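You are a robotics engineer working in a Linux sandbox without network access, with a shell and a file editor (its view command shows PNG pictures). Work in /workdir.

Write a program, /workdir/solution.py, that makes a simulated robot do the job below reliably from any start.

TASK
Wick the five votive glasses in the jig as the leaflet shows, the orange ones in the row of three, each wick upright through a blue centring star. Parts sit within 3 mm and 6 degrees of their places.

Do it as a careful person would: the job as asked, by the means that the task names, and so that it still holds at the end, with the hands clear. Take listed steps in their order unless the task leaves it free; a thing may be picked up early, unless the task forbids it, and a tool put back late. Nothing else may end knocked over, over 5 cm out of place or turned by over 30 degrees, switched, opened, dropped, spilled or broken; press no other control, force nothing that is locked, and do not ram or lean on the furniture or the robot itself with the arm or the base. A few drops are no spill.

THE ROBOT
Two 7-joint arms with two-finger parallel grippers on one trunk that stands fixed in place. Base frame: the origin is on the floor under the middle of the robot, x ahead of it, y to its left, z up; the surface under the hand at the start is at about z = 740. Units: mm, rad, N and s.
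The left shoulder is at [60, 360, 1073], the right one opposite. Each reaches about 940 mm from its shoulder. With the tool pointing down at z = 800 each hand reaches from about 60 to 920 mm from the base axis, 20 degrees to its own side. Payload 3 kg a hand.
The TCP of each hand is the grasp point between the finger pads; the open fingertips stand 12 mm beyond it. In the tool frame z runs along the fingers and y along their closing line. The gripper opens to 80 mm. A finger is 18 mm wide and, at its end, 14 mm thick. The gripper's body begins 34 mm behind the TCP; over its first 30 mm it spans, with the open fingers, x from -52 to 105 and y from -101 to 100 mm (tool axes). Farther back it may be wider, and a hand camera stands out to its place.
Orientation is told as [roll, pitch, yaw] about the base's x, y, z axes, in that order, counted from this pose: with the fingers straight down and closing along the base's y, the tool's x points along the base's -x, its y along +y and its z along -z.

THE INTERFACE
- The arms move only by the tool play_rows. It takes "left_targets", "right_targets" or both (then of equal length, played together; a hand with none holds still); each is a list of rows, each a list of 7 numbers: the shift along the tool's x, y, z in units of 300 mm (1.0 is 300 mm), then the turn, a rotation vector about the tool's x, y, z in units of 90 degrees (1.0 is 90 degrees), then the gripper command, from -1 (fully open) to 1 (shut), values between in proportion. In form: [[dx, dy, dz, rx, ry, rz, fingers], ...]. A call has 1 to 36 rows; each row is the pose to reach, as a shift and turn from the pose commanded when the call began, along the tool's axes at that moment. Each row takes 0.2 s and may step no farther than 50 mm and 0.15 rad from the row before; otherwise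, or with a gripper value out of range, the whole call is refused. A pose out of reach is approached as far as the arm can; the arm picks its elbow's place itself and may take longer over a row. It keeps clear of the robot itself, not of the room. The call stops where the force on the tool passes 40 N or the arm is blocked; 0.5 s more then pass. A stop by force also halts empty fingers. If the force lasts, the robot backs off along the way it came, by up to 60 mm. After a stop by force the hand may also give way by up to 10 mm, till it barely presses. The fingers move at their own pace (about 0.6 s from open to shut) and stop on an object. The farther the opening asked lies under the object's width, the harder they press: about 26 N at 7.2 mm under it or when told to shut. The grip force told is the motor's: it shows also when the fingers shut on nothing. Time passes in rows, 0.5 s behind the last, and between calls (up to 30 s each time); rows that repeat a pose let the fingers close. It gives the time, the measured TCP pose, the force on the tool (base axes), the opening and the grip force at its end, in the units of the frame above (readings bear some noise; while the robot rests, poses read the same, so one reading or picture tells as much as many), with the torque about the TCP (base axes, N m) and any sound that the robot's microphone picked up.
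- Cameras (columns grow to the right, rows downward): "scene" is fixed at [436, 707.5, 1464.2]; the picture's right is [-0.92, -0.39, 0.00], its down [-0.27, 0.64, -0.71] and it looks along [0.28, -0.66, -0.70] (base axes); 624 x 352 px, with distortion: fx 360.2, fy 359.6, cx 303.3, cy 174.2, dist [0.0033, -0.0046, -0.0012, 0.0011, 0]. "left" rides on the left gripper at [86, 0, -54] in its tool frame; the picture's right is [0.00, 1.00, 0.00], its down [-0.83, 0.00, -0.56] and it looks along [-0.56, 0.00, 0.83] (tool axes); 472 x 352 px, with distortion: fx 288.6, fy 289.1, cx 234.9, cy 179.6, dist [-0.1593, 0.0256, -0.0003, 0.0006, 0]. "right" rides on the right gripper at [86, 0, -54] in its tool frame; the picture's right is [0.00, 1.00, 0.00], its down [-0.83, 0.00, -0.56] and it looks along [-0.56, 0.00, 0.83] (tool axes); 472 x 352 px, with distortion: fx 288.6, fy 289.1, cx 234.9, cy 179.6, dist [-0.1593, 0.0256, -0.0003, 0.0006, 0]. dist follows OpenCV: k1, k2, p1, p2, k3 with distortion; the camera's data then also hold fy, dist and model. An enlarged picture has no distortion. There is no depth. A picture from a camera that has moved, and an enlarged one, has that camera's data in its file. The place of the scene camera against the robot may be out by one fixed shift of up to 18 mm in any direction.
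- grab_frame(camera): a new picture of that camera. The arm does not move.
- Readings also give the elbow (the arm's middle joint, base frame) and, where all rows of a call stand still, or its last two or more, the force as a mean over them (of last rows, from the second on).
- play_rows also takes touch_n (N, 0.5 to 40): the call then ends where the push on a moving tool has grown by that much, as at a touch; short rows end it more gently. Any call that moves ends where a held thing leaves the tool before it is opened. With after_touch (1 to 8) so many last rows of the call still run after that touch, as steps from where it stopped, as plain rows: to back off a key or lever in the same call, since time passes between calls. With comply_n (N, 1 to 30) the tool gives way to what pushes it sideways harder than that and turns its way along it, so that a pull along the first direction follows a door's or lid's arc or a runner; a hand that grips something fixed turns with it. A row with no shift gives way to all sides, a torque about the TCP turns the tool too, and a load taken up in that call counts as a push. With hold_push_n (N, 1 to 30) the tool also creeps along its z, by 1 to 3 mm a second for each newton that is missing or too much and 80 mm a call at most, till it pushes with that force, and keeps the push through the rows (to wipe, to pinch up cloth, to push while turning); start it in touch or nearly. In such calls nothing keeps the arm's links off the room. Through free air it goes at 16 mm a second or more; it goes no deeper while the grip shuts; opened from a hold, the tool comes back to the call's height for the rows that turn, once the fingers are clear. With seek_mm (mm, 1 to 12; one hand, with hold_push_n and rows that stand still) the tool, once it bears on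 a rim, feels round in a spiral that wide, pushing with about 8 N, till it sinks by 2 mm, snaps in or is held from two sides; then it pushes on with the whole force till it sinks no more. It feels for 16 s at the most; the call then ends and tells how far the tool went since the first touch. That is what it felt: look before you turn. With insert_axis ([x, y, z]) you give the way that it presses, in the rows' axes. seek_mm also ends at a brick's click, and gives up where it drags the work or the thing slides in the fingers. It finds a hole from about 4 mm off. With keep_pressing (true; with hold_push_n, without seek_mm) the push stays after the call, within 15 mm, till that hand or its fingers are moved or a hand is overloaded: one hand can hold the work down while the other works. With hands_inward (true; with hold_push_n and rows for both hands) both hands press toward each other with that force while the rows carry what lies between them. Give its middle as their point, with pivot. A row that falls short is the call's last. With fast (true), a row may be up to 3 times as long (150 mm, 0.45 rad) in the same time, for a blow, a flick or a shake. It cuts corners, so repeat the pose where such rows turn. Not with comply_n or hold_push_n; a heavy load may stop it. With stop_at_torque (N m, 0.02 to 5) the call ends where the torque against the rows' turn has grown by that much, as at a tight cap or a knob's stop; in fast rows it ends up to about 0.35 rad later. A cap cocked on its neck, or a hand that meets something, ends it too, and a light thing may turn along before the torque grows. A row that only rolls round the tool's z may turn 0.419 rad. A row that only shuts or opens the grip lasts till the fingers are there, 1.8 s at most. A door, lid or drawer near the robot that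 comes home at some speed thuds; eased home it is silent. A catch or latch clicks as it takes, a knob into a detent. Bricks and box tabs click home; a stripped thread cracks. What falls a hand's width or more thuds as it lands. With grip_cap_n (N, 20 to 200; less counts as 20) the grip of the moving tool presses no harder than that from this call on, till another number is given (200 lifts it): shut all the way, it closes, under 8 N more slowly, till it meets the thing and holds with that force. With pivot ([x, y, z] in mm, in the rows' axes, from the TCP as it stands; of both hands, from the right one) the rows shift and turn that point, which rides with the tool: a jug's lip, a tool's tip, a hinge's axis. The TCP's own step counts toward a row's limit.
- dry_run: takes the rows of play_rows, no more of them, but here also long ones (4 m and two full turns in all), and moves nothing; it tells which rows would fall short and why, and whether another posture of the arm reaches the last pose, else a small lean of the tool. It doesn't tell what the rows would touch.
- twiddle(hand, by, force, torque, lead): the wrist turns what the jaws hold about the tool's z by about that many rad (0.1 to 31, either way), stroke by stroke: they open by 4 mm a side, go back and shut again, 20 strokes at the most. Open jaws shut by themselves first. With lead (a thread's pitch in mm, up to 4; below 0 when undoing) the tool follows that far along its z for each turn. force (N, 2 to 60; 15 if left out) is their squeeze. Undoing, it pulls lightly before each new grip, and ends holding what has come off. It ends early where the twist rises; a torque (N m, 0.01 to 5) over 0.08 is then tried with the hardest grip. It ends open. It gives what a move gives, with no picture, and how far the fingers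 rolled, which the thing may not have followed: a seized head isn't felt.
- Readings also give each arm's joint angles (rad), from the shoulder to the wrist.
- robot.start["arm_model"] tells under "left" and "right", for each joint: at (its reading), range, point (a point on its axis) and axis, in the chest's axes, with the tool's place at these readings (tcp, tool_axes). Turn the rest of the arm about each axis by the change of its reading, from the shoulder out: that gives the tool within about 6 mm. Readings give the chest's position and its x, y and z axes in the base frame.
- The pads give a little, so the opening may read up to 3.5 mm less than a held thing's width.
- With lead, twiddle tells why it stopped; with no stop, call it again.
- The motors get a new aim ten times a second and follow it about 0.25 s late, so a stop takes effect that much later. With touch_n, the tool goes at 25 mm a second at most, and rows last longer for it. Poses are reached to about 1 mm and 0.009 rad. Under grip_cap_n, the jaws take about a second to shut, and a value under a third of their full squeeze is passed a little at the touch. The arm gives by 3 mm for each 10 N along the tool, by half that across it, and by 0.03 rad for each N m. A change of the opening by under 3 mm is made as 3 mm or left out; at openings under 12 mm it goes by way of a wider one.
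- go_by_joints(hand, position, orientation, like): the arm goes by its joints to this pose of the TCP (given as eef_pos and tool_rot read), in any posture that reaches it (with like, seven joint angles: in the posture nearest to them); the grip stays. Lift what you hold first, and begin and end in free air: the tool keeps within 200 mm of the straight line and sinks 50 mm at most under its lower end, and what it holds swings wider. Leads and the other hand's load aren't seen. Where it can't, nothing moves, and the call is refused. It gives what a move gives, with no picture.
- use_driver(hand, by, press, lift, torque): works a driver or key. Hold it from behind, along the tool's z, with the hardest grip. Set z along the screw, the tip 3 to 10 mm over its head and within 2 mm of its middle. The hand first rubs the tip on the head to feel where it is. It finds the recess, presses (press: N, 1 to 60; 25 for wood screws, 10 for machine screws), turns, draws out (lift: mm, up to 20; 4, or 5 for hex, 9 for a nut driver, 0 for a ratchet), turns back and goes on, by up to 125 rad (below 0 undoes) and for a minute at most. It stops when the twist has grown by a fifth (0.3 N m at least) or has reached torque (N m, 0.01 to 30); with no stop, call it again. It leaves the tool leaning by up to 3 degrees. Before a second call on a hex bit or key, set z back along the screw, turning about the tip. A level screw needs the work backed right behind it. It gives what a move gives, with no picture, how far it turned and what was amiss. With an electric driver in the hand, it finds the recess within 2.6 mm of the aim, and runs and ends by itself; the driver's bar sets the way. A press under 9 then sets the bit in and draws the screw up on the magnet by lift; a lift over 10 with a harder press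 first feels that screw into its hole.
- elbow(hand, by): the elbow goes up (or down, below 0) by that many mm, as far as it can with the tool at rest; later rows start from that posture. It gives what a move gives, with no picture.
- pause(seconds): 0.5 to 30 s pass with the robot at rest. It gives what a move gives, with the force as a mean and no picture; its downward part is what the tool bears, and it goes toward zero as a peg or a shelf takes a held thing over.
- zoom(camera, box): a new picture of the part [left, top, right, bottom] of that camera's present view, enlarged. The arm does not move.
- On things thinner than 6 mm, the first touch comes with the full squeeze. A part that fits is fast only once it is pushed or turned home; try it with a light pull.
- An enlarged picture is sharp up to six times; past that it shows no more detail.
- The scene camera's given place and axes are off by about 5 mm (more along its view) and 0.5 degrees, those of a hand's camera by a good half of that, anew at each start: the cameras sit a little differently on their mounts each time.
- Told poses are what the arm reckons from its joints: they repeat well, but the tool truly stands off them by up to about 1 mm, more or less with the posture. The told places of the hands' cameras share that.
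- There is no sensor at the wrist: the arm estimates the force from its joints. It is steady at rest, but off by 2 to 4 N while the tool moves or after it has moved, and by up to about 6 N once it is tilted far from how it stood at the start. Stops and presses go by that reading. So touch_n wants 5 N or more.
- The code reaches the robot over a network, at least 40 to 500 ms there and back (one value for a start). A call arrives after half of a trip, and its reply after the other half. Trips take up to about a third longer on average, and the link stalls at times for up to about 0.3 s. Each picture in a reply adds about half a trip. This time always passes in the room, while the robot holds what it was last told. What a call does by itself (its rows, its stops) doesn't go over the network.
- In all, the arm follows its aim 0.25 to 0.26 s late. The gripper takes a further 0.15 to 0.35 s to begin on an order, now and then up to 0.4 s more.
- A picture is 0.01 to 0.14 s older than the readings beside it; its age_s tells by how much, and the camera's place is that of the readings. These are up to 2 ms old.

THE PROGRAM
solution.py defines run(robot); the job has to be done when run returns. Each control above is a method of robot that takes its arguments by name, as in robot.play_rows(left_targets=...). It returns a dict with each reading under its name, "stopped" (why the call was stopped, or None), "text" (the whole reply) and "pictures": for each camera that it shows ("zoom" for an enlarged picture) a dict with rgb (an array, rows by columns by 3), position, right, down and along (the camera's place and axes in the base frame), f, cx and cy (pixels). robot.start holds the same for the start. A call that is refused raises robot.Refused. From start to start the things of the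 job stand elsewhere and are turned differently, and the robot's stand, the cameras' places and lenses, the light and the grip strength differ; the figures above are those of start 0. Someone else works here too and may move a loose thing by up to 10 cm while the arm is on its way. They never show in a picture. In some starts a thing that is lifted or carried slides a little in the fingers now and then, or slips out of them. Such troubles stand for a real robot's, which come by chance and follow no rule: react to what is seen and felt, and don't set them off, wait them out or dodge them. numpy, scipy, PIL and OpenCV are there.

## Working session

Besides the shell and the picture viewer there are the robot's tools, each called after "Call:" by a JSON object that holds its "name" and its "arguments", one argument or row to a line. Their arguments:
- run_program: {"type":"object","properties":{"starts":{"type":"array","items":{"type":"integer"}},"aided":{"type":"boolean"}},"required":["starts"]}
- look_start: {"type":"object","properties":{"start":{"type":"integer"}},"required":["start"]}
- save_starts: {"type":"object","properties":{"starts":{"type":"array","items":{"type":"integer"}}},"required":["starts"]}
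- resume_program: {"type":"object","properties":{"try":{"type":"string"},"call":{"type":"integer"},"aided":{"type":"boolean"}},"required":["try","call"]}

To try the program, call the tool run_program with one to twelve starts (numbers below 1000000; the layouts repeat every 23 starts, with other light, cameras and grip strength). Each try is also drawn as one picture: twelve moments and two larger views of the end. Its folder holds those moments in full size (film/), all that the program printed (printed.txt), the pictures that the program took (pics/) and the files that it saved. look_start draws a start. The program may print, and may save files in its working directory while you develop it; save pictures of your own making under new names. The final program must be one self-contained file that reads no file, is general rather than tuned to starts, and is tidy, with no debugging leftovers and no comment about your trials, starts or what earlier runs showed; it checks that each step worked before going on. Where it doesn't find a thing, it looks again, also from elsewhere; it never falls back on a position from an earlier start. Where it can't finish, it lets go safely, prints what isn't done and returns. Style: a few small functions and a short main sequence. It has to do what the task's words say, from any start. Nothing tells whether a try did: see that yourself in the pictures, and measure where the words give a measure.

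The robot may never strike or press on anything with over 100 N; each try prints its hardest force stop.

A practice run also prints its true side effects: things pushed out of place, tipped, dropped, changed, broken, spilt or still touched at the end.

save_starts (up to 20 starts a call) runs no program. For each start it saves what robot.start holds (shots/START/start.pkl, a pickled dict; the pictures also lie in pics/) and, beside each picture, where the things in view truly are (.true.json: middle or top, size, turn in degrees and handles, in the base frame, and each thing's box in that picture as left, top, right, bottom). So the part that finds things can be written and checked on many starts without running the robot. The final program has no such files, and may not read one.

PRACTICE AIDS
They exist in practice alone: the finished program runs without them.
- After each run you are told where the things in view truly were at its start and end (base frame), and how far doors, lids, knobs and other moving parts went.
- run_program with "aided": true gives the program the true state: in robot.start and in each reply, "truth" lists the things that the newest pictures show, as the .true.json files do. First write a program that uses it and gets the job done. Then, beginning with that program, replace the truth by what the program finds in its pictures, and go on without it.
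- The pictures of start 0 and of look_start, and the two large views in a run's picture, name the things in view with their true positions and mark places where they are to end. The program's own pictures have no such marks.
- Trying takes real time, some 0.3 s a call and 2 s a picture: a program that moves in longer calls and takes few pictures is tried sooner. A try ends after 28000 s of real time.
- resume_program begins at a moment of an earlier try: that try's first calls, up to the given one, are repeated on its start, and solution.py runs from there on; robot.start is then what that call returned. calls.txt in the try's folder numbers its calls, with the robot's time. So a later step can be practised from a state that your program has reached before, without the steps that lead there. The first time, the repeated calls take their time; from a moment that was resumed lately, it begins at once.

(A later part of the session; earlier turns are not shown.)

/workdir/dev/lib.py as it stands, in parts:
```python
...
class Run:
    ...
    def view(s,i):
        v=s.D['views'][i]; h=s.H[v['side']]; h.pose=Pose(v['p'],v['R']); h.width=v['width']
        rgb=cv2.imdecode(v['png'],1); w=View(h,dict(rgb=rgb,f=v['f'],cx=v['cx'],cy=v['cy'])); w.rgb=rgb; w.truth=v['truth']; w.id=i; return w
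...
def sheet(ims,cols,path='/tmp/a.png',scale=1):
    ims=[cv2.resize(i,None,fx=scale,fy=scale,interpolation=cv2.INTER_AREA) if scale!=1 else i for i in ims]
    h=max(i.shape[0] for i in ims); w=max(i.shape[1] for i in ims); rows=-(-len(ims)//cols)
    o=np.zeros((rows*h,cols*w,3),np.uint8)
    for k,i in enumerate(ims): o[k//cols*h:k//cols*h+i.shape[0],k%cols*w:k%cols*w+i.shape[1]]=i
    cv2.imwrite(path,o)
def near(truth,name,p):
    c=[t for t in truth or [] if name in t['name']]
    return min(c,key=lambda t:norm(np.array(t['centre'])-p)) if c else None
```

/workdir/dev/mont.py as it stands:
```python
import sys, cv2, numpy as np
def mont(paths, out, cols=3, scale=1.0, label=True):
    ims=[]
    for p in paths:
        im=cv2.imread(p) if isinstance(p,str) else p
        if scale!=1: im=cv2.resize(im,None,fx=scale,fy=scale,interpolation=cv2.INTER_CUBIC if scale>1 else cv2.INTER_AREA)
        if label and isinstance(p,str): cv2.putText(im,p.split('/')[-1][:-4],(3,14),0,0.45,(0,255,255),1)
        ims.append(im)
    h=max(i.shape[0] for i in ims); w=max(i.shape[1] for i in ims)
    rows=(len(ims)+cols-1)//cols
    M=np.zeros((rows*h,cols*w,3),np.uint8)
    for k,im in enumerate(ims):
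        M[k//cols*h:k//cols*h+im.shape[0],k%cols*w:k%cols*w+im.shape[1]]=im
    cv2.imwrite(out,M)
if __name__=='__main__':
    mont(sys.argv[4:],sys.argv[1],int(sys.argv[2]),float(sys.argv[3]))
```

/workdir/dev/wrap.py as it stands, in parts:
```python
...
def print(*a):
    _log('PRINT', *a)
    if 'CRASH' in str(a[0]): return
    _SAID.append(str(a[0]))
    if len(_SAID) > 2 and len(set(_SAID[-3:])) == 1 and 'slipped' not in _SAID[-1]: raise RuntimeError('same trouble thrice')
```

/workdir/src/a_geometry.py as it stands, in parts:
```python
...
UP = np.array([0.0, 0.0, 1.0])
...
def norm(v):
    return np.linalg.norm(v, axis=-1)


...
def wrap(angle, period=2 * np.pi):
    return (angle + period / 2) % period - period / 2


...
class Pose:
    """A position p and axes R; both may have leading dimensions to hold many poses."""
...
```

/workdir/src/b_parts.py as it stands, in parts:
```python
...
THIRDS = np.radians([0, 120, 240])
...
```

Call:
{"name": "run_program", "arguments": {
  "starts": [100,101,102,103,104,105,106,107,108,109,110,111],
  "aided": true
}}

```text
start 100: the program ran to its end; ended at 1018 s after 621 calls; force stops 0; side effects: none; picture: runs/031_start100/film.png
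truly, at the start (base frame, mm): wicking jig middle [628.0, 65.0, 755.0], turned -90.0 degrees; votive glass middle [749.0, 334.0, 784.0], turned 83.0 degrees; votive wick middle [758.0, -133.0, 792.0], turned 90.0 degrees; wick centring star middle [700.0, -131.0, 765.0], turned -178.0 degrees; votive glass middle [674.0, 385.0, 784.0], turned -80.0 degrees; votive wick middle [758.0, -179.0, 792.0], turned 90.0 degrees; wick centring star middle [673.0, -225.0, 765.0], turned -90.0 degrees; votive glass middle [652.0, 311.0, 784.0], turned -90.0 degrees; votive wick middle [758.0, -225.0, 792.0], turned 90.0 degrees; wick centring star middle [674.0, -300.0, 764.0], turned -90.0 degrees; votive glass middle [771.0, 462.0, 784.0], turned 54.0 degrees; votive wick middle [758.0, -271.0, 792.0], turned 90.0 degrees; wick centring star middle [481.0, -86.0, 750.0], turned -39.0 degrees; votive glass middle [447.0, 347.0, 765.0], turned 91.0 degrees; votive wick middle [758.0, -317.0, 792.0], turned 90.0 degrees; wick centring star middle [581.0, -185.0, 764.0], turned 43.0 degrees
truly, at the end (base frame, mm): wicking jig middle [628.0, 65.0, 755.0], turned -90.0 degrees; votive glass middle [665.0, -29.0, 786.0], turned 21.0 degrees; votive wick middle [665.0, 159.0, 803.0], turned 70.0 degrees; wick centring star middle [586.0, 14.0, 820.0], turned 150.0 degrees; votive glass middle [664.0, 65.0, 786.0], turned -105.0 degrees; votive wick middle [665.0, -29.0, 803.0], turned 97.0 degrees; wick centring star middle [670.0, -29.0, 820.0], turned -90.0 degrees; votive glass middle [665.0, 159.0, 786.0], turned -85.0 degrees; votive wick middle [664.0, 65.0, 803.0], turned 111.0 degrees; wick centring star middle [594.0, 112.0, 820.0], turned -90.0 degrees; votive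 glass middle [589.0, 18.0, 786.0], turned -41.0 degrees; votive wick middle [588.0, 112.0, 803.0], turned 122.0 degrees; votive glass middle [589.0, 112.0, 786.0], turned -65.0 degrees; votive wick middle [588.0, 19.0, 803.0], turned 107.0 degrees; wick centring star middle [661.0, 69.0, 820.0], turned 30.0 degrees; wick board middle [658.0, -225.0, 747.0], turned -90.0 degrees

start 101: the program ran to its end; ended at 987 s after 557 calls; force stops 0; side effects: none; picture: runs/031_start101/film.png
truly, at the start (base frame, mm): wicking jig middle [628.0, 15.0, 755.0], turned -90.0 degrees; votive glass middle [775.0, 236.0, 784.0], turned -177.0 degrees; votive wick middle [758.0, -183.0, 792.0], turned 90.0 degrees; wick centring star middle [698.0, -241.0, 764.0], turned -60.0 degrees; votive glass middle [702.0, 403.0, 784.0], turned -111.0 degrees; votive wick middle [758.0, -229.0, 792.0], turned 90.0 degrees; wick centring star middle [810.0, -311.0, 755.0], turned -159.0 degrees; votive glass middle [676.0, 216.0, 784.0], turned 52.0 degrees; votive wick middle [758.0, -275.0, 792.0], turned 90.0 degrees; wick centring star middle [687.0, -327.0, 764.0], turned 50.0 degrees; votive glass middle [705.0, 327.0, 784.0], turned 101.0 degrees; votive wick middle [758.0, -321.0, 792.0], turned 90.0 degrees; wick centring star middle [563.0, -296.0, 764.0], turned 81.0 degrees; votive glass middle [569.0, 263.0, 784.0], turned 23.0 degrees; votive wick middle [758.0, -367.0, 792.0], turned 90.0 degrees; wick centring star middle [467.0, -174.0, 750.0], turned 20.0 degrees
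truly, at the end (base frame, mm): wicking jig middle [628.0, 15.0, 755.0], turned -90.0 degrees; votive glass middle [665.0, -79.0, 786.0], turned 125.0 degrees; votive wick middle [664.0, 110.0, 803.0], turned 87.0 degrees; wick centring star middle [669.0, -79.0, 820.0], turned -89.0 degrees; votive glass middle [665.0, 15.0, 786.0], turned -146.0 degrees; votive wick middle [664.0, 15.0, 803.0], turned 115.0 degrees; wick centring star middle [594.0, -32.0, 820.0], turned -90.0 degrees; votive glass middle [664.0, 110.0, 786.0], turned 49.0 degrees; votive wick middle [589.0, 63.0, 803.0], turned 118.0 degrees; wick centring star middle [586.0, 67.0, 820.0], turned 30.0 degrees; votive glass middle [589.0, -32.0, 786.0], turned 72.0 degrees; votive wick middle [589.0, -31.0, 803.0], turned 115.0 degrees; wick centring star middle [662.0, 11.0, 820.0], turned 150.0 degrees; votive glass middle [589.0, 62.0, 786.0], turned 5.0 degrees; votive wick middle [664.0, -78.0, 803.0], turned 114.0 degrees; wick centring star middle [662.0, 105.0, 820.0], turned 150.0 degrees

start 102: the program ran to its end; ended at 942 s after 570 calls; force stops 0; side effects: none; picture: runs/031_start102/film.png
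truly, at the start (base frame, mm): wicking jig middle [651.0, 114.0, 755.0], turned -29.0 degrees; votive glass middle [741.0, 544.0, 777.0], turned -63.0 degrees; votive wick middle [808.0, -83.0, 792.0], turned 90.0 degrees; wick centring star middle [737.0, -105.0, 764.0], turned 15.0 degrees; votive glass middle [779.0, 446.0, 784.0], turned -12.0 degrees; votive wick middle [808.0, -129.0, 792.0], turned 90.0 degrees; wick centring star middle [723.0, -175.0, 765.0], turned -90.0 degrees; votive glass middle [680.0, 369.0, 784.0], turned -154.0 degrees; votive wick middle [808.0, -175.0, 792.0], turned 90.0 degrees; wick centring star middle [724.0, -250.0, 764.0], turned -90.0 degrees; votive glass middle [777.0, 359.0, 784.0], turned -68.0 degrees; votive wick middle [808.0, -221.0, 792.0], turned 90.0 degrees; wick centring star middle [627.0, -90.0, 764.0], turned 71.0 degrees; votive glass middle [585.0, 380.0, 784.0], turned -94.0 degrees; votive wick middle [808.0, -267.0, 792.0], turned 90.0 degrees; wick centring star middle [635.0, -251.0, 764.0], turned 26.0 degrees
truly, at the end (base frame, mm): wicking jig middle [651.0, 114.0, 755.0], turned -29.0 degrees; votive glass middle [751.0, 99.0, 786.0], turned -123.0 degrees; votive wick middle [674.0, 56.0, 803.0], turned 144.0 degrees; wick centring star middle [676.0, 61.0, 820.0], turned -29.0 degrees; votive glass middle [669.0, 146.0, 786.0], turned -102.0 degrees; votive wick middle [587.0, 191.0, 803.0], turned 113.0 degrees; wick centring star middle [594.0, 107.0, 820.0], turned -29.0 degrees; votive glass middle [587.0, 191.0, 786.0], turned -173.0 degrees; votive wick middle [591.0, 102.0, 803.0], turned 142.0 degrees; wick centring star middle [754.0, 104.0, 820.0], turned -29.0 degrees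; votive glass middle [673.0, 56.0, 786.0], turned -92.0 degrees; votive wick middle [751.0, 99.0, 803.0], turned 77.0 degrees; wick centring star middle [673.0, 151.0, 820.0], turned -28.0 degrees; votive glass middle [591.0, 101.0, 786.0], turned -122.0 degrees; votive wick middle [670.0, 146.0, 803.0], turned 97.0 degrees; wick centring star middle [590.0, 195.0, 820.0], turned -29.0 degrees

start 103: the program ran to its end; ended at 1271 s after 680 calls; force stops 0; side effects: none; picture: runs/031_start103/film.png
truly, at the start (base frame, mm): wicking jig middle [728.0, 65.0, 755.0], turned -90.0 degrees; votive glass middle [782.0, 326.0, 784.0], turned 87.0 degrees; votive wick middle [858.0, -133.0, 792.0], turned 90.0 degrees; wick centring star middle [760.0, -128.0, 764.0], turned 89.0 degrees; votive glass middle [842.0, 432.0, 784.0], turned -89.0 degrees; votive wick middle [858.0, -179.0, 792.0], turned 90.0 degrees; wick centring star middle [783.0, -218.0, 764.0], turned 115.0 degrees; votive glass middle [726.0, 249.0, 784.0], turned -168.0 degrees; votive wick middle [858.0, -225.0, 792.0], turned 90.0 degrees; wick centring star middle [774.0, -300.0, 764.0], turned -90.0 degrees; votive glass middle [742.0, 407.0, 784.0], turned -38.0 degrees; votive wick middle [858.0, -271.0, 792.0], turned 90.0 degrees; wick centring star middle [681.0, -263.0, 764.0], turned -36.0 degrees; votive glass middle [574.0, 272.0, 770.0], turned -165.0 degrees; votive wick middle [858.0, -317.0, 792.0], turned 90.0 degrees; wick centring star middle [602.0, -98.0, 750.0], turned -171.0 degrees
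truly, at the end (base frame, mm): wicking jig middle [728.0, 65.0, 755.0], turned -90.0 degrees; votive glass middle [764.0, -29.0, 786.0], turned 28.0 degrees; wick centring star middle [762.0, -25.0, 820.0], turned 29.0 degrees; votive glass middle [764.0, 65.0, 786.0], turned -117.0 degrees; votive wick middle [764.0, 65.0, 803.0], turned 117.0 degrees; wick centring star middle [686.0, 13.0, 820.0], turned 149.0 degrees; votive glass middle [764.0, 159.0, 786.0], turned -164.0 degrees; votive wick middle [688.0, 19.0, 803.0], turned 155.0 degrees; wick centring star middle [694.0, 111.0, 820.0], turned -91.0 degrees; votive glass middle [688.0, 18.0, 786.0], turned -67.0 degrees; votive wick middle [765.0, -30.0, 803.0], turned 113.0 degrees; wick centring star middle [769.0, 66.0, 820.0], turned -91.0 degrees; votive glass middle [688.0, 112.0, 786.0], turned 174.0 degrees; votive wick middle [688.0, 111.0, 803.0], turned 136.0 degrees; wick centring star middle [762.0, 154.0, 820.0], turned 150.0 degrees; wick board middle [758.0, -225.0, 747.0], turned -90.0 degrees

start 104: the program ran to its end; ended at 1337 s after 641 calls; force stops 0; side effects: none; picture: runs/031_start104/film.png
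truly, at the start (base frame, mm): wicking jig middle [628.0, 65.0, 755.0], turned -90.0 degrees; votive glass middle [766.0, 280.0, 784.0], turned -174.0 degrees; votive wick middle [758.0, -133.0, 792.0], turned 90.0 degrees; wick centring star middle [696.0, -138.0, 765.0], turned 143.0 degrees; votive glass middle [700.0, 495.0, 777.0], turned -139.0 degrees; votive wick middle [758.0, -179.0, 792.0], turned 90.0 degrees; wick centring star middle [687.0, -226.0, 765.0], turned 78.0 degrees; votive glass middle [680.0, 333.0, 784.0], turned 151.0 degrees; votive wick middle [758.0, -225.0, 792.0], turned 90.0 degrees; wick centring star middle [695.0, -306.0, 765.0], turned -1.0 degrees; votive glass middle [759.0, 366.0, 784.0], turned 114.0 degrees; votive wick middle [758.0, -271.0, 792.0], turned 90.0 degrees; wick centring star middle [463.0, -98.0, 750.0], turned 153.0 degrees; votive glass middle [443.0, 277.0, 765.0], turned -91.0 degrees; votive wick middle [758.0, -317.0, 792.0], turned 90.0 degrees; wick centring star middle [584.0, -265.0, 764.0], turned -90.0 degrees
truly, at the end (base frame, mm): wicking jig middle [628.0, 65.0, 755.0], turned -90.0 degrees; votive glass middle [664.0, 65.0, 786.0], turned -112.0 degrees; votive wick middle [664.0, 159.0, 803.0], turned 81.0 degrees; wick centring star middle [586.0, 108.0, 820.0], turned 150.0 degrees; votive glass middle [664.0, -29.0, 786.0], turned -170.0 degrees; votive wick middle [664.0, -29.0, 803.0], turned 101.0 degrees; wick centring star middle [661.0, -34.0, 820.0], turned 150.0 degrees; votive glass middle [664.0, 159.0, 786.0], turned 126.0 degrees; votive wick middle [588.0, 112.0, 803.0], turned 128.0 degrees; wick centring star middle [585.0, 22.0, 820.0], turned 33.0 degrees;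 votive glass middle [588.0, 18.0, 786.0], turned 27.0 degrees; votive wick middle [664.0, 66.0, 803.0], turned 113.0 degrees; wick centring star middle [661.0, 164.0, 820.0], turned 30.0 degrees; votive glass middle [588.0, 112.0, 786.0], turned -173.0 degrees; votive wick middle [588.0, 18.0, 803.0], turned 116.0 degrees; wick centring star middle [662.0, 70.0, 820.0], turned 30.0 degrees

start 105: the program ran to its end; ended at 1387 s after 749 calls; force stops 0; side effects: none; picture: runs/031_start105/film.png
truly, at the start (base frame, mm): wicking jig middle [629.0, 144.0, 755.0], turned 7.0 degrees; votive glass middle [683.0, 366.0, 784.0], turned 128.0 degrees; votive wick middle [758.0, -83.0, 792.0], turned 90.0 degrees; wick centring star middle [608.0, -61.0, 762.0], turned 92.0 degrees; votive glass middle [612.0, 592.0, 765.0], turned -3.0 degrees; votive wick middle [758.0, -129.0, 792.0], turned 90.0 degrees; wick centring star middle [687.0, -134.0, 765.0], turned -160.0 degrees; votive glass middle [783.0, 430.0, 784.0], turned 92.0 degrees; votive wick middle [758.0, -175.0, 792.0], turned 90.0 degrees; wick centring star middle [674.0, -250.0, 764.0], turned -90.0 degrees; votive glass middle [683.0, 546.0, 777.0], turned -4.0 degrees; votive wick middle [758.0, -221.0, 792.0], turned 90.0 degrees; wick centring star middle [469.0, -42.0, 750.0], turned -39.0 degrees; votive glass middle [471.0, 326.0, 770.0], turned -179.0 degrees; votive wick middle [758.0, -267.0, 792.0], turned 90.0 degrees; wick centring star middle [577.0, -191.0, 764.0], turned 106.0 degrees
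truly, at the end (base frame, mm): wicking jig middle [629.0, 144.0, 755.0], turned 7.0 degrees; votive glass middle [624.0, 180.0, 786.0], turned 112.0 degrees; votive wick middle [532.0, 168.0, 803.0], turned 116.0 degrees; wick centring star middle [583.0, 96.0, 820.0], turned 128.0 degrees; votive glass middle [532.0, 168.0, 786.0], turned 112.0 degrees; votive wick middle [719.0, 192.0, 803.0], turned 119.0 degrees; wick centring star middle [724.0, 190.0, 820.0], turned -113.0 degrees; votive glass middle [718.0, 192.0, 786.0], turned 24.0 degrees; votive wick middle [588.0, 99.0, 803.0], turned 117.0 degrees; wick centring star middle [629.0, 178.0, 820.0], turned -117.0 degrees; votive glass middle [681.0, 110.0, 786.0], turned 3.0 degrees; votive wick middle [624.0, 180.0, 803.0], turned 81.0 degrees; wick centring star middle [531.0, 174.0, 820.0], turned 7.0 degrees; votive glass middle [587.0, 99.0, 786.0], turned 103.0 degrees; votive wick middle [681.0, 110.0, 803.0], turned 89.0 degrees; wick centring star middle [686.0, 108.0, 820.0], turned -113.0 degrees

start 106: the program ran to its end; ended at 1116 s after 672 calls; force stops 0; side effects: none; picture: runs/031_start106/film.png
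truly, at the start (base frame, mm): wicking jig middle [678.0, 115.0, 755.0], turned -90.0 degrees; votive glass middle [823.0, 382.0, 784.0], turned -155.0 degrees; votive wick middle [797.0, -73.0, 792.0], turned 90.0 degrees; wick centring star middle [712.0, -90.0, 764.0], turned -90.0 degrees; votive glass middle [762.0, 503.0, 784.0], turned 92.0 degrees; votive wick middle [797.0, -119.0, 792.0], turned 90.0 degrees; wick centring star middle [712.0, -165.0, 764.0], turned -90.0 degrees; votive glass middle [714.0, 363.0, 784.0], turned 13.0 degrees; votive wick middle [797.0, -165.0, 792.0], turned 90.0 degrees; wick centring star middle [712.0, -240.0, 764.0], turned -90.0 degrees; votive glass middle [645.0, 586.0, 765.0], turned 0.0 degrees; votive wick middle [797.0, -211.0, 792.0], turned 90.0 degrees; wick centring star middle [622.0, -125.0, 764.0], turned -90.0 degrees; votive glass middle [547.0, 412.0, 777.0], turned -88.0 degrees; votive wick middle [797.0, -257.0, 792.0], turned 90.0 degrees; wick centring star middle [622.0, -205.0, 764.0], turned -90.0 degrees
truly, at the end (base frame, mm): wicking jig middle [678.0, 115.0, 755.0], turned -90.0 degrees; votive glass middle [714.0, 21.0, 786.0], turned 149.0 degrees; votive wick middle [638.0, 68.0, 803.0], turned 140.0 degrees; wick centring star middle [719.0, 21.0, 820.0], turned -90.0 degrees; votive glass middle [714.0, 115.0, 786.0], turned 60.0 degrees; votive wick middle [638.0, 163.0, 803.0], turned 89.0 degrees; wick centring star middle [635.0, 158.0, 820.0], turned 150.0 degrees; votive glass middle [714.0, 209.0, 786.0], turned -9.0 degrees; votive wick middle [714.0, 21.0, 803.0], turned 92.0 degrees; wick centring star middle [644.0, 68.0, 820.0], turned -90.0 degrees; votive glass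 middle [638.0, 162.0, 786.0], turned -22.0 degrees; votive wick middle [714.0, 115.0, 803.0], turned 93.0 degrees; wick centring star middle [719.0, 209.0, 820.0], turned -90.0 degrees; votive glass middle [638.0, 68.0, 786.0], turned 152.0 degrees; votive wick middle [714.0, 209.0, 803.0], turned 147.0 degrees; wick centring star middle [711.0, 111.0, 820.0], turned 150.0 degrees

start 107: the program ran to its end; ended at 1159 s after 604 calls; force stops 0; side effects: none; picture: runs/031_start107/film.png
truly, at the start (base frame, mm): wicking jig middle [628.0, 115.0, 755.0], turned -90.0 degrees; votive glass middle [744.0, 221.0, 765.0], turned -1.0 degrees; votive wick middle [758.0, -83.0, 792.0], turned 90.0 degrees; wick centring star middle [625.0, -64.0, 760.0], turned -178.0 degrees; votive glass middle [699.0, 500.0, 784.0], turned 107.0 degrees; votive wick middle [758.0, -129.0, 792.0], turned 90.0 degrees; wick centring star middle [674.0, -175.0, 765.0], turned -90.0 degrees; votive glass middle [681.0, 335.0, 784.0], turned -21.0 degrees; votive wick middle [758.0, -175.0, 792.0], turned 90.0 degrees; wick centring star middle [674.0, -250.0, 764.0], turned -90.0 degrees; votive glass middle [760.0, 390.0, 784.0], turned -178.0 degrees; votive wick middle [758.0, -221.0, 792.0], turned 90.0 degrees; wick centring star middle [584.0, -135.0, 764.0], turned -90.0 degrees; votive glass middle [532.0, 381.0, 784.0], turned 152.0 degrees; votive wick middle [758.0, -267.0, 792.0], turned 90.0 degrees; wick centring star middle [584.0, -215.0, 764.0], turned -90.0 degrees
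truly, at the end (base frame, mm): wicking jig middle [628.0, 115.0, 755.0], turned -90.0 degrees; votive glass middle [664.0, 210.0, 786.0], turned -121.0 degrees; votive wick middle [588.0, 69.0, 803.0], turned 112.0 degrees; wick centring star middle [594.0, 68.0, 820.0], turned -89.0 degrees; votive glass middle [664.0, 21.0, 786.0], turned 60.0 degrees; votive wick middle [664.0, 116.0, 803.0], turned 75.0 degrees; wick centring star middle [670.0, 21.0, 820.0], turned -90.0 degrees; votive glass middle [664.0, 116.0, 786.0], turned -26.0 degrees; votive wick middle [664.0, 22.0, 803.0], turned 108.0 degrees; wick centring star middle [594.0, 162.0, 820.0], turned -90.0 degrees; votive glass middle [588.0, 68.0, 786.0], turned 89.0 degrees; votive wick middle [665.0, 210.0, 803.0], turned 71.0 degrees; wick centring star middle [661.0, 111.0, 820.0], turned 151.0 degrees; votive glass middle [588.0, 162.0, 786.0], turned 112.0 degrees; votive wick middle [588.0, 162.0, 803.0], turned 129.0 degrees; wick centring star middle [662.0, 215.0, 820.0], turned 30.0 degrees

start 108: the program ran to its end; ended at 1070 s after 629 calls; force stops 0; side effects: none; picture: runs/031_start108/film.png
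truly, at the start (base frame, mm): wicking jig middle [689.0, 108.0, 755.0], turned -173.0 degrees; votive glass middle [752.0, 333.0, 784.0], turned 20.0 degrees; votive wick middle [808.0, -83.0, 792.0], turned 90.0 degrees; wick centring star middle [723.0, -100.0, 764.0], turned -90.0 degrees; votive glass middle [791.0, 422.0, 784.0], turned 70.0 degrees; votive wick middle [808.0, -129.0, 792.0], turned 90.0 degrees; wick centring star middle [724.0, -175.0, 765.0], turned -90.0 degrees; votive glass middle [709.0, 546.0, 777.0], turned -5.0 degrees; votive wick middle [808.0, -175.0, 792.0], turned 90.0 degrees; wick centring star middle [645.0, -243.0, 764.0], turned 18.0 degrees; votive glass middle [709.0, 463.0, 784.0], turned 73.0 degrees; votive wick middle [808.0, -221.0, 792.0], turned 90.0 degrees; wick centring star middle [634.0, -87.0, 764.0], turned -27.0 degrees; votive glass middle [638.0, 383.0, 784.0], turned -81.0 degrees; votive wick middle [808.0, -267.0, 792.0], turned 90.0 degrees; wick centring star middle [532.0, -81.0, 750.0], turned -177.0 degrees
truly, at the end (base frame, mm): wicking jig middle [689.0, 108.0, 755.0], turned -173.0 degrees; votive glass middle [787.0, 85.0, 786.0], turned 43.0 degrees; votive wick middle [787.0, 84.0, 803.0], turned 62.0 degrees; wick centring star middle [642.0, 147.0, 820.0], turned -53.0 degrees; votive glass middle [694.0, 73.0, 786.0], turned 19.0 degrees; votive wick middle [601.0, 62.0, 803.0], turned 142.0 degrees; wick centring star middle [733.0, 149.0, 820.0], turned -173.0 degrees; votive glass middle [601.0, 61.0, 786.0], turned -15.0 degrees; votive wick middle [731.0, 154.0, 803.0], turned 85.0 degrees; wick centring star middle [605.0, 64.0, 820.0], turned -53.0 degrees; votive glass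 middle [638.0, 142.0, 786.0], turned 39.0 degrees; votive wick middle [639.0, 143.0, 803.0], turned 121.0 degrees; wick centring star middle [698.0, 76.0, 820.0], turned -53.0 degrees; votive glass middle [731.0, 154.0, 786.0], turned -106.0 degrees; votive wick middle [694.0, 72.0, 803.0], turned 81.0 degrees; wick centring star middle [791.0, 89.0, 820.0], turned -52.0 degrees

start 109: the program ran to its end; ended at 1069 s after 612 calls; force stops 0; side effects: none; picture: runs/031_start109/film.png
truly, at the start (base frame, mm): wicking jig middle [622.0, 106.0, 755.0], turned 0.0 degrees; votive glass middle [633.0, 449.0, 784.0], turned -131.0 degrees; votive wick middle [758.0, -83.0, 792.0], turned 90.0 degrees; wick centring star middle [673.0, -100.0, 764.0], turned -90.0 degrees; votive glass middle [734.0, 470.0, 784.0], turned 83.0 degrees; votive wick middle [758.0, -129.0, 792.0], turned 90.0 degrees; wick centring star middle [674.0, -175.0, 765.0], turned -90.0 degrees; votive glass middle [757.0, 340.0, 784.0], turned -134.0 degrees; votive wick middle [758.0, -175.0, 792.0], turned 90.0 degrees; wick centring star middle [681.0, -251.0, 764.0], turned 99.0 degrees; votive glass middle [643.0, 549.0, 777.0], turned -31.0 degrees; votive wick middle [758.0, -221.0, 792.0], turned 90.0 degrees; wick centring star middle [577.0, -114.0, 764.0], turned -59.0 degrees; votive glass middle [537.0, 307.0, 784.0], turned -22.0 degrees; votive wick middle [758.0, -267.0, 792.0], turned 90.0 degrees; wick centring star middle [596.0, -248.0, 764.0], turned -86.0 degrees
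truly, at the end (base frame, mm): wicking jig middle [622.0, 106.0, 755.0], turned 0.0 degrees; votive glass middle [528.0, 143.0, 786.0], turned -158.0 degrees; votive wick middle [528.0, 143.0, 803.0], turned 123.0 degrees; wick centring star middle [580.0, 64.0, 820.0], turned -120.0 degrees; votive glass middle [622.0, 143.0, 786.0], turned 50.0 degrees; votive wick middle [575.0, 66.0, 803.0], turned 112.0 degrees; wick centring star middle [721.0, 140.0, 820.0], turned -120.0 degrees; votive glass middle [716.0, 142.0, 786.0], turned -64.0 degrees; votive wick middle [716.0, 142.0, 803.0], turned 64.0 degrees; wick centring star middle [663.0, 62.0, 820.0], turned 120.0 degrees; votive glass middle [669.0, 65.0, 786.0], turned -19.0 degrees; votive wick middle [622.0, 143.0, 803.0], turned 111.0 degrees; wick centring star middle [527.0, 149.0, 820.0], turned -1.0 degrees; votive glass middle [575.0, 67.0, 786.0], turned -72.0 degrees; votive wick middle [668.0, 66.0, 803.0], turned 117.0 degrees; wick centring star middle [622.0, 148.0, 820.0], turned 0.0 degrees

start 110: the program ran to its end; ended at 1163 s after 690 calls; force stops 0; side effects: none; picture: runs/031_start110/film.png
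truly, at the start (base frame, mm): wicking jig middle [726.0, 116.0, 755.0], turned -77.0 degrees; votive glass middle [819.0, 384.0, 784.0], turned -96.0 degrees; votive wick middle [808.0, -83.0, 792.0], turned 90.0 degrees; wick centring star middle [734.0, -86.0, 764.0], turned -52.0 degrees; votive glass middle [699.0, 376.0, 784.0], turned -104.0 degrees; votive wick middle [808.0, -129.0, 792.0], turned 90.0 degrees; wick centring star middle [723.0, -175.0, 765.0], turned -90.0 degrees; votive glass middle [803.0, 548.0, 777.0], turned 73.0 degrees; votive wick middle [808.0, -175.0, 792.0], turned 90.0 degrees; wick centring star middle [724.0, -250.0, 764.0], turned -90.0 degrees; votive glass middle [682.0, 546.0, 777.0], turned 170.0 degrees; votive wick middle [808.0, -221.0, 792.0], turned 90.0 degrees; wick centring star middle [617.0, -90.0, 764.0], turned -140.0 degrees; votive glass middle [614.0, 431.0, 784.0], turned -90.0 degrees; votive wick middle [808.0, -267.0, 792.0], turned 90.0 degrees; wick centring star middle [634.0, -215.0, 764.0], turned -90.0 degrees
truly, at the end (base frame, mm): wicking jig middle [726.0, 116.0, 755.0], turned -77.0 degrees; votive glass middle [761.0, 124.0, 786.0], turned -151.0 degrees; votive wick middle [782.0, 32.0, 803.0], turned 78.0 degrees; wick centring star middle [703.0, 63.0, 820.0], turned -77.0 degrees; votive glass middle [740.0, 216.0, 786.0], turned -121.0 degrees; votive wick middle [741.0, 216.0, 803.0], turned 165.0 degrees; wick centring star middle [780.0, 27.0, 820.0], turned 163.0 degrees; votive glass middle [781.0, 32.0, 786.0], turned 26.0 degrees; votive wick middle [762.0, 125.0, 803.0], turned 121.0 degrees; wick centring star middle [675.0, 148.0, 820.0], turned 163.0 degrees; votive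 glass middle [698.0, 61.0, 786.0], turned 129.0 degrees; votive wick middle [698.0, 62.0, 803.0], turned 105.0 degrees; wick centring star middle [746.0, 218.0, 820.0], turned -77.0 degrees; votive glass middle [677.0, 152.0, 786.0], turned -127.0 degrees; votive wick middle [677.0, 153.0, 803.0], turned 91.0 degrees; wick centring star middle [761.0, 119.0, 820.0], turned 163.0 degrees

start 111: the program ran to its end; ended at 1086 s after 647 calls; force stops 0; side effects: none; picture: runs/031_start111/film.png
truly, at the start (base frame, mm): wicking jig middle [678.0, 115.0, 755.0], turned -90.0 degrees; votive glass middle [818.0, 435.0, 784.0], turned 46.0 degrees; votive wick middle [805.0, -76.0, 792.0], turned 92.0 degrees; wick centring star middle [721.0, -95.0, 764.0], turned -88.0 degrees; votive glass middle [792.0, 542.0, 777.0], turned 124.0 degrees; votive wick middle [806.0, -122.0, 792.0], turned 92.0 degrees; wick centring star middle [723.0, -170.0, 764.0], turned -88.0 degrees; votive glass middle [697.0, 410.0, 784.0], turned 93.0 degrees; votive wick middle [807.0, -168.0, 792.0], turned 92.0 degrees; wick centring star middle [725.0, -245.0, 764.0], turned -88.0 degrees; votive glass middle [655.0, 513.0, 784.0], turned -48.0 degrees; votive wick middle [808.0, -214.0, 792.0], turned 92.0 degrees; wick centring star middle [550.0, -47.0, 750.0], turned -92.0 degrees; votive glass middle [566.0, 374.0, 784.0], turned -129.0 degrees; votive wick middle [810.0, -260.0, 792.0], turned 92.0 degrees; wick centring star middle [640.0, -147.0, 764.0], turned -112.0 degrees
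truly, at the end (base frame, mm): wicking jig middle [678.0, 115.0, 755.0], turned -90.0 degrees; votive glass middle [714.0, 115.0, 786.0], turned -1.0 degrees; votive wick middle [715.0, 21.0, 803.0], turned 98.0 degrees; wick centring star middle [644.0, 161.0, 820.0], turned -90.0 degrees; votive glass middle [714.0, 21.0, 786.0], turned 110.0 degrees; votive wick middle [638.0, 67.0, 803.0], turned 142.0 degrees; wick centring star middle [721.0, 20.0, 820.0], turned -90.0 degrees; votive glass middle [714.0, 209.0, 786.0], turned 69.0 degrees; votive wick middle [715.0, 209.0, 803.0], turned -173.0 degrees; wick centring star middle [645.0, 67.0, 820.0], turned -90.0 degrees; votive glass middle [638.0, 68.0, 786.0], turned -115.0 degrees; votive wick middle [715.0, 115.0, 803.0], turned 105.0 degrees; wick centring star middle [720.0, 209.0, 820.0], turned -90.0 degrees; votive glass middle [638.0, 161.0, 786.0], turned -146.0 degrees; votive wick middle [639.0, 161.0, 803.0], turned 116.0 degrees; wick centring star middle [712.0, 110.0, 820.0], turned 149.0 degrees
```

```bash
cd /workdir; for s in 100 101 102 103 104 105 106 107 108 109 110 111; do echo == $s $(grep -c SEARCH runs/031_start$s/log.txt) searches $(grep -c PICK runs/031_start$s/log.txt) picks; dev/sd 031_start$s 150 | grep -v END; done; ls runs/031_start100 runs/031_start100/film
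```

```text
== 100 0 searches 17 picks
[53] L n=15 g[446 347 764]/92
[621] All five glasses are wicked.
== 101 0 searches 15 picks
[52] L n=15 s[808 -306 754]/17
[557] All five glasses are wicked.
== 102 2 searches 15 picks
[72] L n=15 o[742 543 777]/27
[570] All five glasses are wicked.
== 103 1 searches 18 picks
[56] L n=15
[105] the orange glass has been moved
[138] L n=14
[680] All five glasses are wicked.
== 104 0 searches 17 picks
[54] L n=15 o[701 495 778]/25 g[442 278 764]/90
[489] L n=4
[641] All five glasses are wicked.
== 105 0 searches 20 picks
[51] L n=15 o[613 591 766]/90 g[683 544 779]/23 s[614 -62 761]/16 s[582 -190 760]/178
[679] L n=1
[749] All five glasses are wicked.
== 106 1 searches 18 picks
[66] L n=15 g[645 587 766]/90 g[546 412 777]/27
[672] All five glasses are wicked.
== 107 0 searches 17 picks
[51] L n=15 o[745 221 765]/90
[604] All five glasses are wicked.
== 108 2 searches 16 picks
[72] L n=15 o[709 545 778]/29
[629] All five glasses are wicked.
== 109 2 searches 16 picks
[62] L n=15 g[644 548 779]/25
[187] L n=13 g[643 548 778]/23
[612] All five glasses are wicked.
== 110 0 searches 19 picks
[50] L n=15 o[802 547 778]/25 g[681 546 779]/29
[194] the green glass has been moved
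[220] L n=11
[690] All five glasses are wicked.
== 111 1 searches 17 picks
[65] L n=15 o[793 543 776]/25
[559] the star has been moved
[583] L n=1
[647] All five glasses are wicked.
runs/031_start100:
calls.txt
data.pkl
film
film.png
log.txt
pics
printed.txt
solution.py

runs/031_start100/film:
00_0s.png
01_36s.png
02_71s.png
03_127s.png
04_177s.png
05_247s.png
06_341s.png
07_471s.png
08_649s.png
09_762s.png
10_892s.png
11_1018s.png
```

View /workdir/runs/031_start100/film.png

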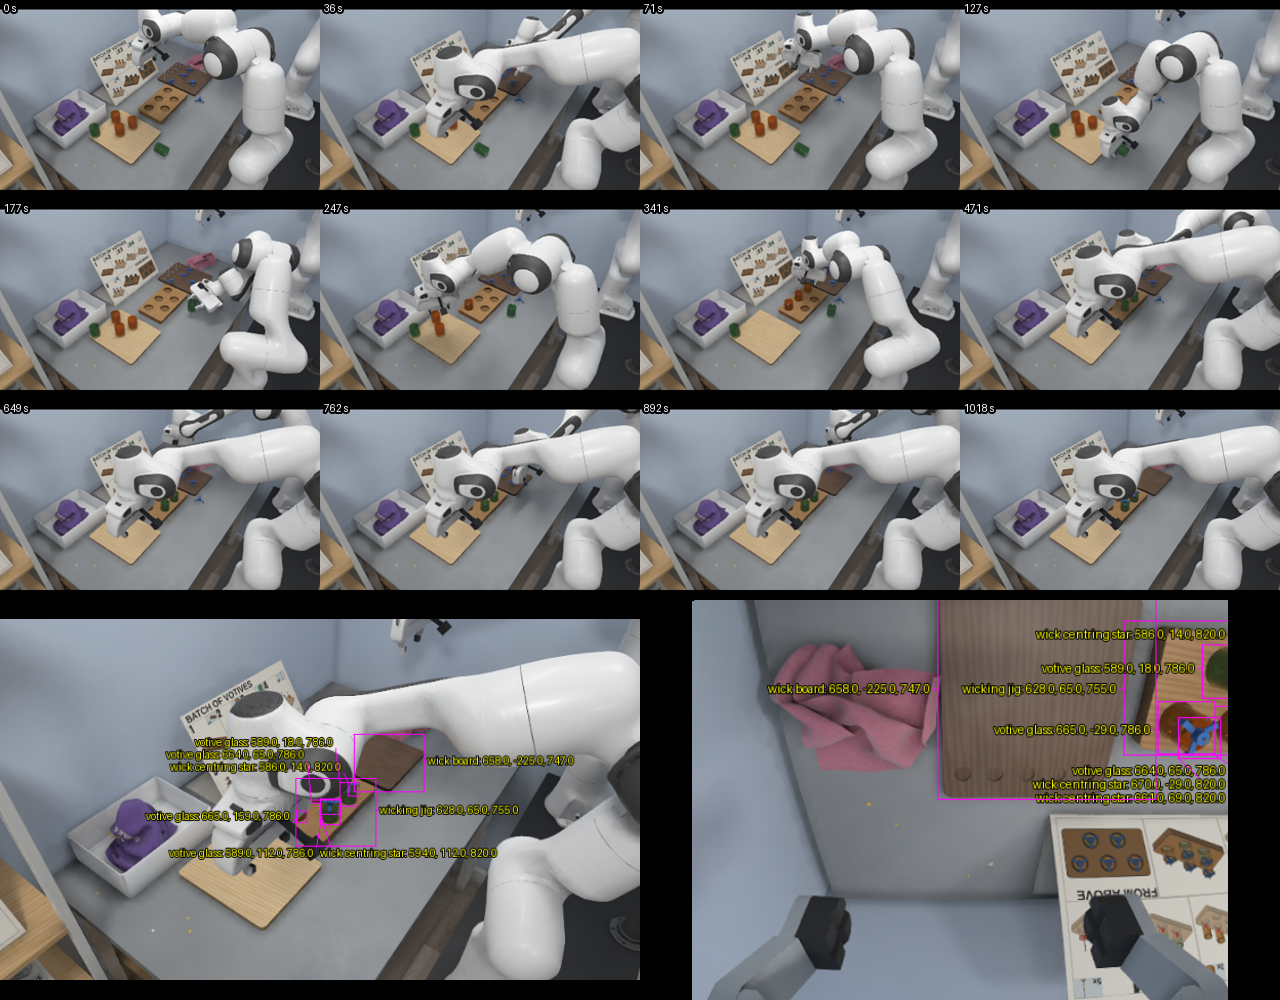

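```bash
cd /workdir/dev && cat > t40.py <<'EOF'
from lib import *
ims=[]
for run in sys.argv[1:]:
    r=Run(run); n=len(r.D['views']); V=[r.view(i) for i in range(n-10,n)]
    T={}
    for v in V:
        for t in v.truth or []:
            if 'votive' in t['name'] or 'star' in t['name']: T[(t['name'][-4:],round(t['centre'][0]/30),round(t['centre'][1]/30))]=t
    print(run,{k:sorted((int(t['centre'][2]),t['tilt']) for kk,t in T.items() if kk[0]==k) for k in ('lass','wick','star')})
    ims+=[cv2.cvtColor(v.rgb,cv2.COLOR_RGB2BGR) for v in V[::2]]
sheet(ims,5,scale=0.5)
EOF
python3 t40.py 031_start100 031_start103; cd ..; dev/rg 031_start104 425 466 200 "play.*w 80\|play.*w 79\|go_b\|recog" | tail -22
```

```text
031_start100 {'lass': [(786, 0), (786, 0), (786, 0), (786, 0), (786, 0)], 'wick': [(803, 0), (803, 0), (803, 0), (803, 0), (803, 1)], 'star': [(820, 0), (820, 0), (820, 0), (820, 0), (820, 0)]}
031_start103 {'lass': [(786, 0), (786, 0), (786, 0), (786, 0), (786, 0)], 'wick': [(803, 0), (803, 0), (803, 1), (803, 1), (803, 1)], 'star': [(820, 0), (820, 0), (820, 0), (820, 0), (820, 0)]}
[442 927s] ADVANCE slot 1 count 3
[447 936s] fit#125 jig v [110, 111] [628.4 65.9 740 ] ax[0 0 100] yaw-90.0 d [0.5 1 0 ] q0.61 
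[447 936s] fit#126 orange glass v [110, 111] [664.5 65.2 756.5] ax[0 0 100] yaw-90.0 d [0.1 -0.7 0 ] q0.66 
[447 936s] fit#127 wick v [110, 111] [664.5 66.3 763 ] ax[0 0 100] yaw-90.0 d [-0.1 1 0 ] q0.85 
[447 936s] fit#128 star v [110, 111] [663.9 64.9 808.9] ax[-4.4 3.6 99.8] yaw-85.6 d [-0.6 -0.3 -1.1] q0.32 
[456 956s] PICK right star 18/38 [577.9 -264.9 754.6] ax[1.3 -1.7 100 ] yaw30.3 tool [578.3 -265.3 779.1] ax[-13.5 -10.7 -98.5] yaw-134.5 theta 10
[457 959s]  play r 7 [587.9, -274.7, 859.7] [2 6 79] w 37.8 q [0.2 0.3 -0 2.2 -0.1 0.7 -1.1] 
[458 961s]  play r 6 [584.3, -260.4, 822.8] [1 10 46] w 37.8 q [0.3 0.4 -0.1 2.2 -0.1 0.7 -0.5] 
[459 961s] fit#131 star v [115] [577.9 -265.2 754.6] ax[1.3 -1.7 100 ] yaw30.3 d [-0.1 -0.2 0 ] q0.98 
[460 965s]  play r 4 [578.0, -265.0, 779.0] [1 10 46] w 37.8 q [0.3 0.5 -0.1 2.2 -0.1 0.6 -0.5] {'touch_n': 9.0} 
[461 966s]  play r 3 [578.2, -264.9, 779.1] [1 10 46] w 16.7 q [0.3 0.5 -0.1 2.2 -0.1 0.6 -0.5] 
[461 966s] PUT right 3 goals [664.5 65.2 810 ] ax[0 0 100] yaw-90.0
[462 968s]  play r 5 [577.9, -265.5, 891.8] [1 10 46] w 16.7 q [0.3 0.3 -0.1 2.2 -0.1 0.8 -0.5] 
[463 971s]  play r 10 [598.7, -187.9, 891.9] [2 6 74] w 0.0 q [0.3 0.3 0 2.1 -0.1 0.8 -0.9] STOP stopped in row 6 (right hand): the held thing left the tool; the commanded pose is now the measured one
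[463 971s] text: ['heard: thud', 'stopped in row 6 (right hand): the held thing left the tool; the commanded pose is now the measured one']
[463 971s] !! TROUBLE in put the star has slipped out of the fingers
[463 971s] !! TROUBLE in advance the star has slipped out of the fingers
[463 971s] PRINT the star has slipped out of the fingers
[464 972s]  play r 3 [598.7, -187.9, 891.8] [2 6 73] w 12.1 q [0.3 0.3 0 2.1 -0.1 0.8 -0.9] 
[465 975s]  play r 7 [610.3, -259.7, 1010.7] [-1 3 33] w 12.1 q [0.2 0.1 -0.1 2.1 -0 1 -0.4] 
[466 977s]  play r 6 [620.1, -319.4, 1110.7] [0 0 -0] w 12.1 q [0.2 0 -0.1 1.9 0 1.2 0.1] 
[466 977s] SURVEY
```

View /tmp/a.png

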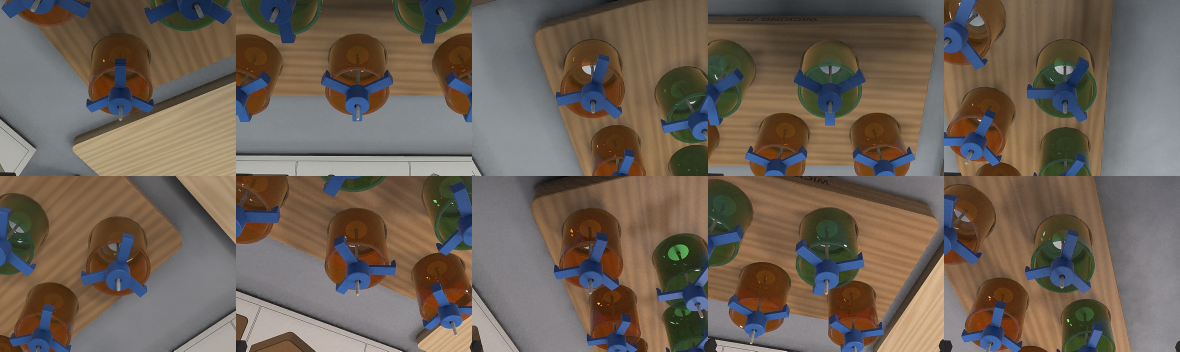

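```bash
cd /workdir/dev && cat > t41.py <<'EOF'
from lib import *
# measured against true spin and offset of seated stars and wicks, last check of each run
rows=[]
for run in sys.argv[1:]:
    r=Run(run); n=len(r.D['views'])
    for e in r.ev:
        if e['fn']=='fit' and e['views'][0]>=n-10 and e['kind'] in('star','wick','orange glass','green glass'):
            T=r.D['views'][e['views'][-1]]['truth']; P=Pose(e['p'],e['R']); 
            jig=r.H[r.D['views'][e['views'][0]]['side']].jig
            if e['kind']=='star':
                t=near(T,'star',P.p+10*UP); jt=near(T,'jig',P.p)
                m=np.degrees(wrap(np.arctan2(*(e['R0'].T@e['R'])[1::-1,0]),THIRDS[1])); tr=np.degrees(wrap(np.radians(t['yaw']-jt['yaw']),THIRDS[1]))
                rows.append((0,m,tr,norm((e['p']-e['p0'])[:2]),e['q'],e['p'][2]-810,P.tilt))
            elif e['kind']=='wick': rows.append((1,0,0,norm((e['p']-e['p0'])[:2]),e['q'],0,0))
            else: rows.append((2,0,0,norm((e['p']-e['p0'])[:2]),e['q'],e['p'][2]-756.5,0))
R=np.array(rows); S=R[R[:,0]==0]
print('star spin meas-true',np.percentile(S[:,1]-S[:,2],[0,10,50,90,100]),'largest',S[np.argsort(-abs(S[:,2]))[:5],1:3].tolist())
for k,nm in enumerate(('star','wick','glass')):
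    X=R[R[:,0]==k]; print(nm,len(X),'off',np.percentile(X[:,3],[50,90,100]),'q',np.percentile(X[:,4],[0,10,50]),'dz',np.percentile(X[:,5],[0,50,100]),'tilt',X[:,6].max().round(1))
EOF
python3 t41.py $(cd ../runs; ls -d 031_*)
```

```text
star spin meas-true [-0.69 -0.39 -0.01  0.47  0.81] largest [[-4.155365558665875, -4.000000000000005], [2.617255176647359, 3.0000000000000298], [0.8957799478586105, 1.0000000000000269], [0.31435821259397356, 1.0000000000000013], [-1.0053114017427032, -1.0000000000000013]]
star 60 off [0.66 0.96 1.36] q [0.81 0.87 0.93] dz [-1.3  -0.06  1.46] tilt 3.7
wick 60 off [0.62 0.98 1.57] q [0.53 0.59 0.72] dz [0. 0. 0.] tilt 0.0
glass 60 off [0.62 1.45 2.82] q [0.46 0.48 0.56] dz [-1.49 -0.11  0.96] tilt 0.0
```

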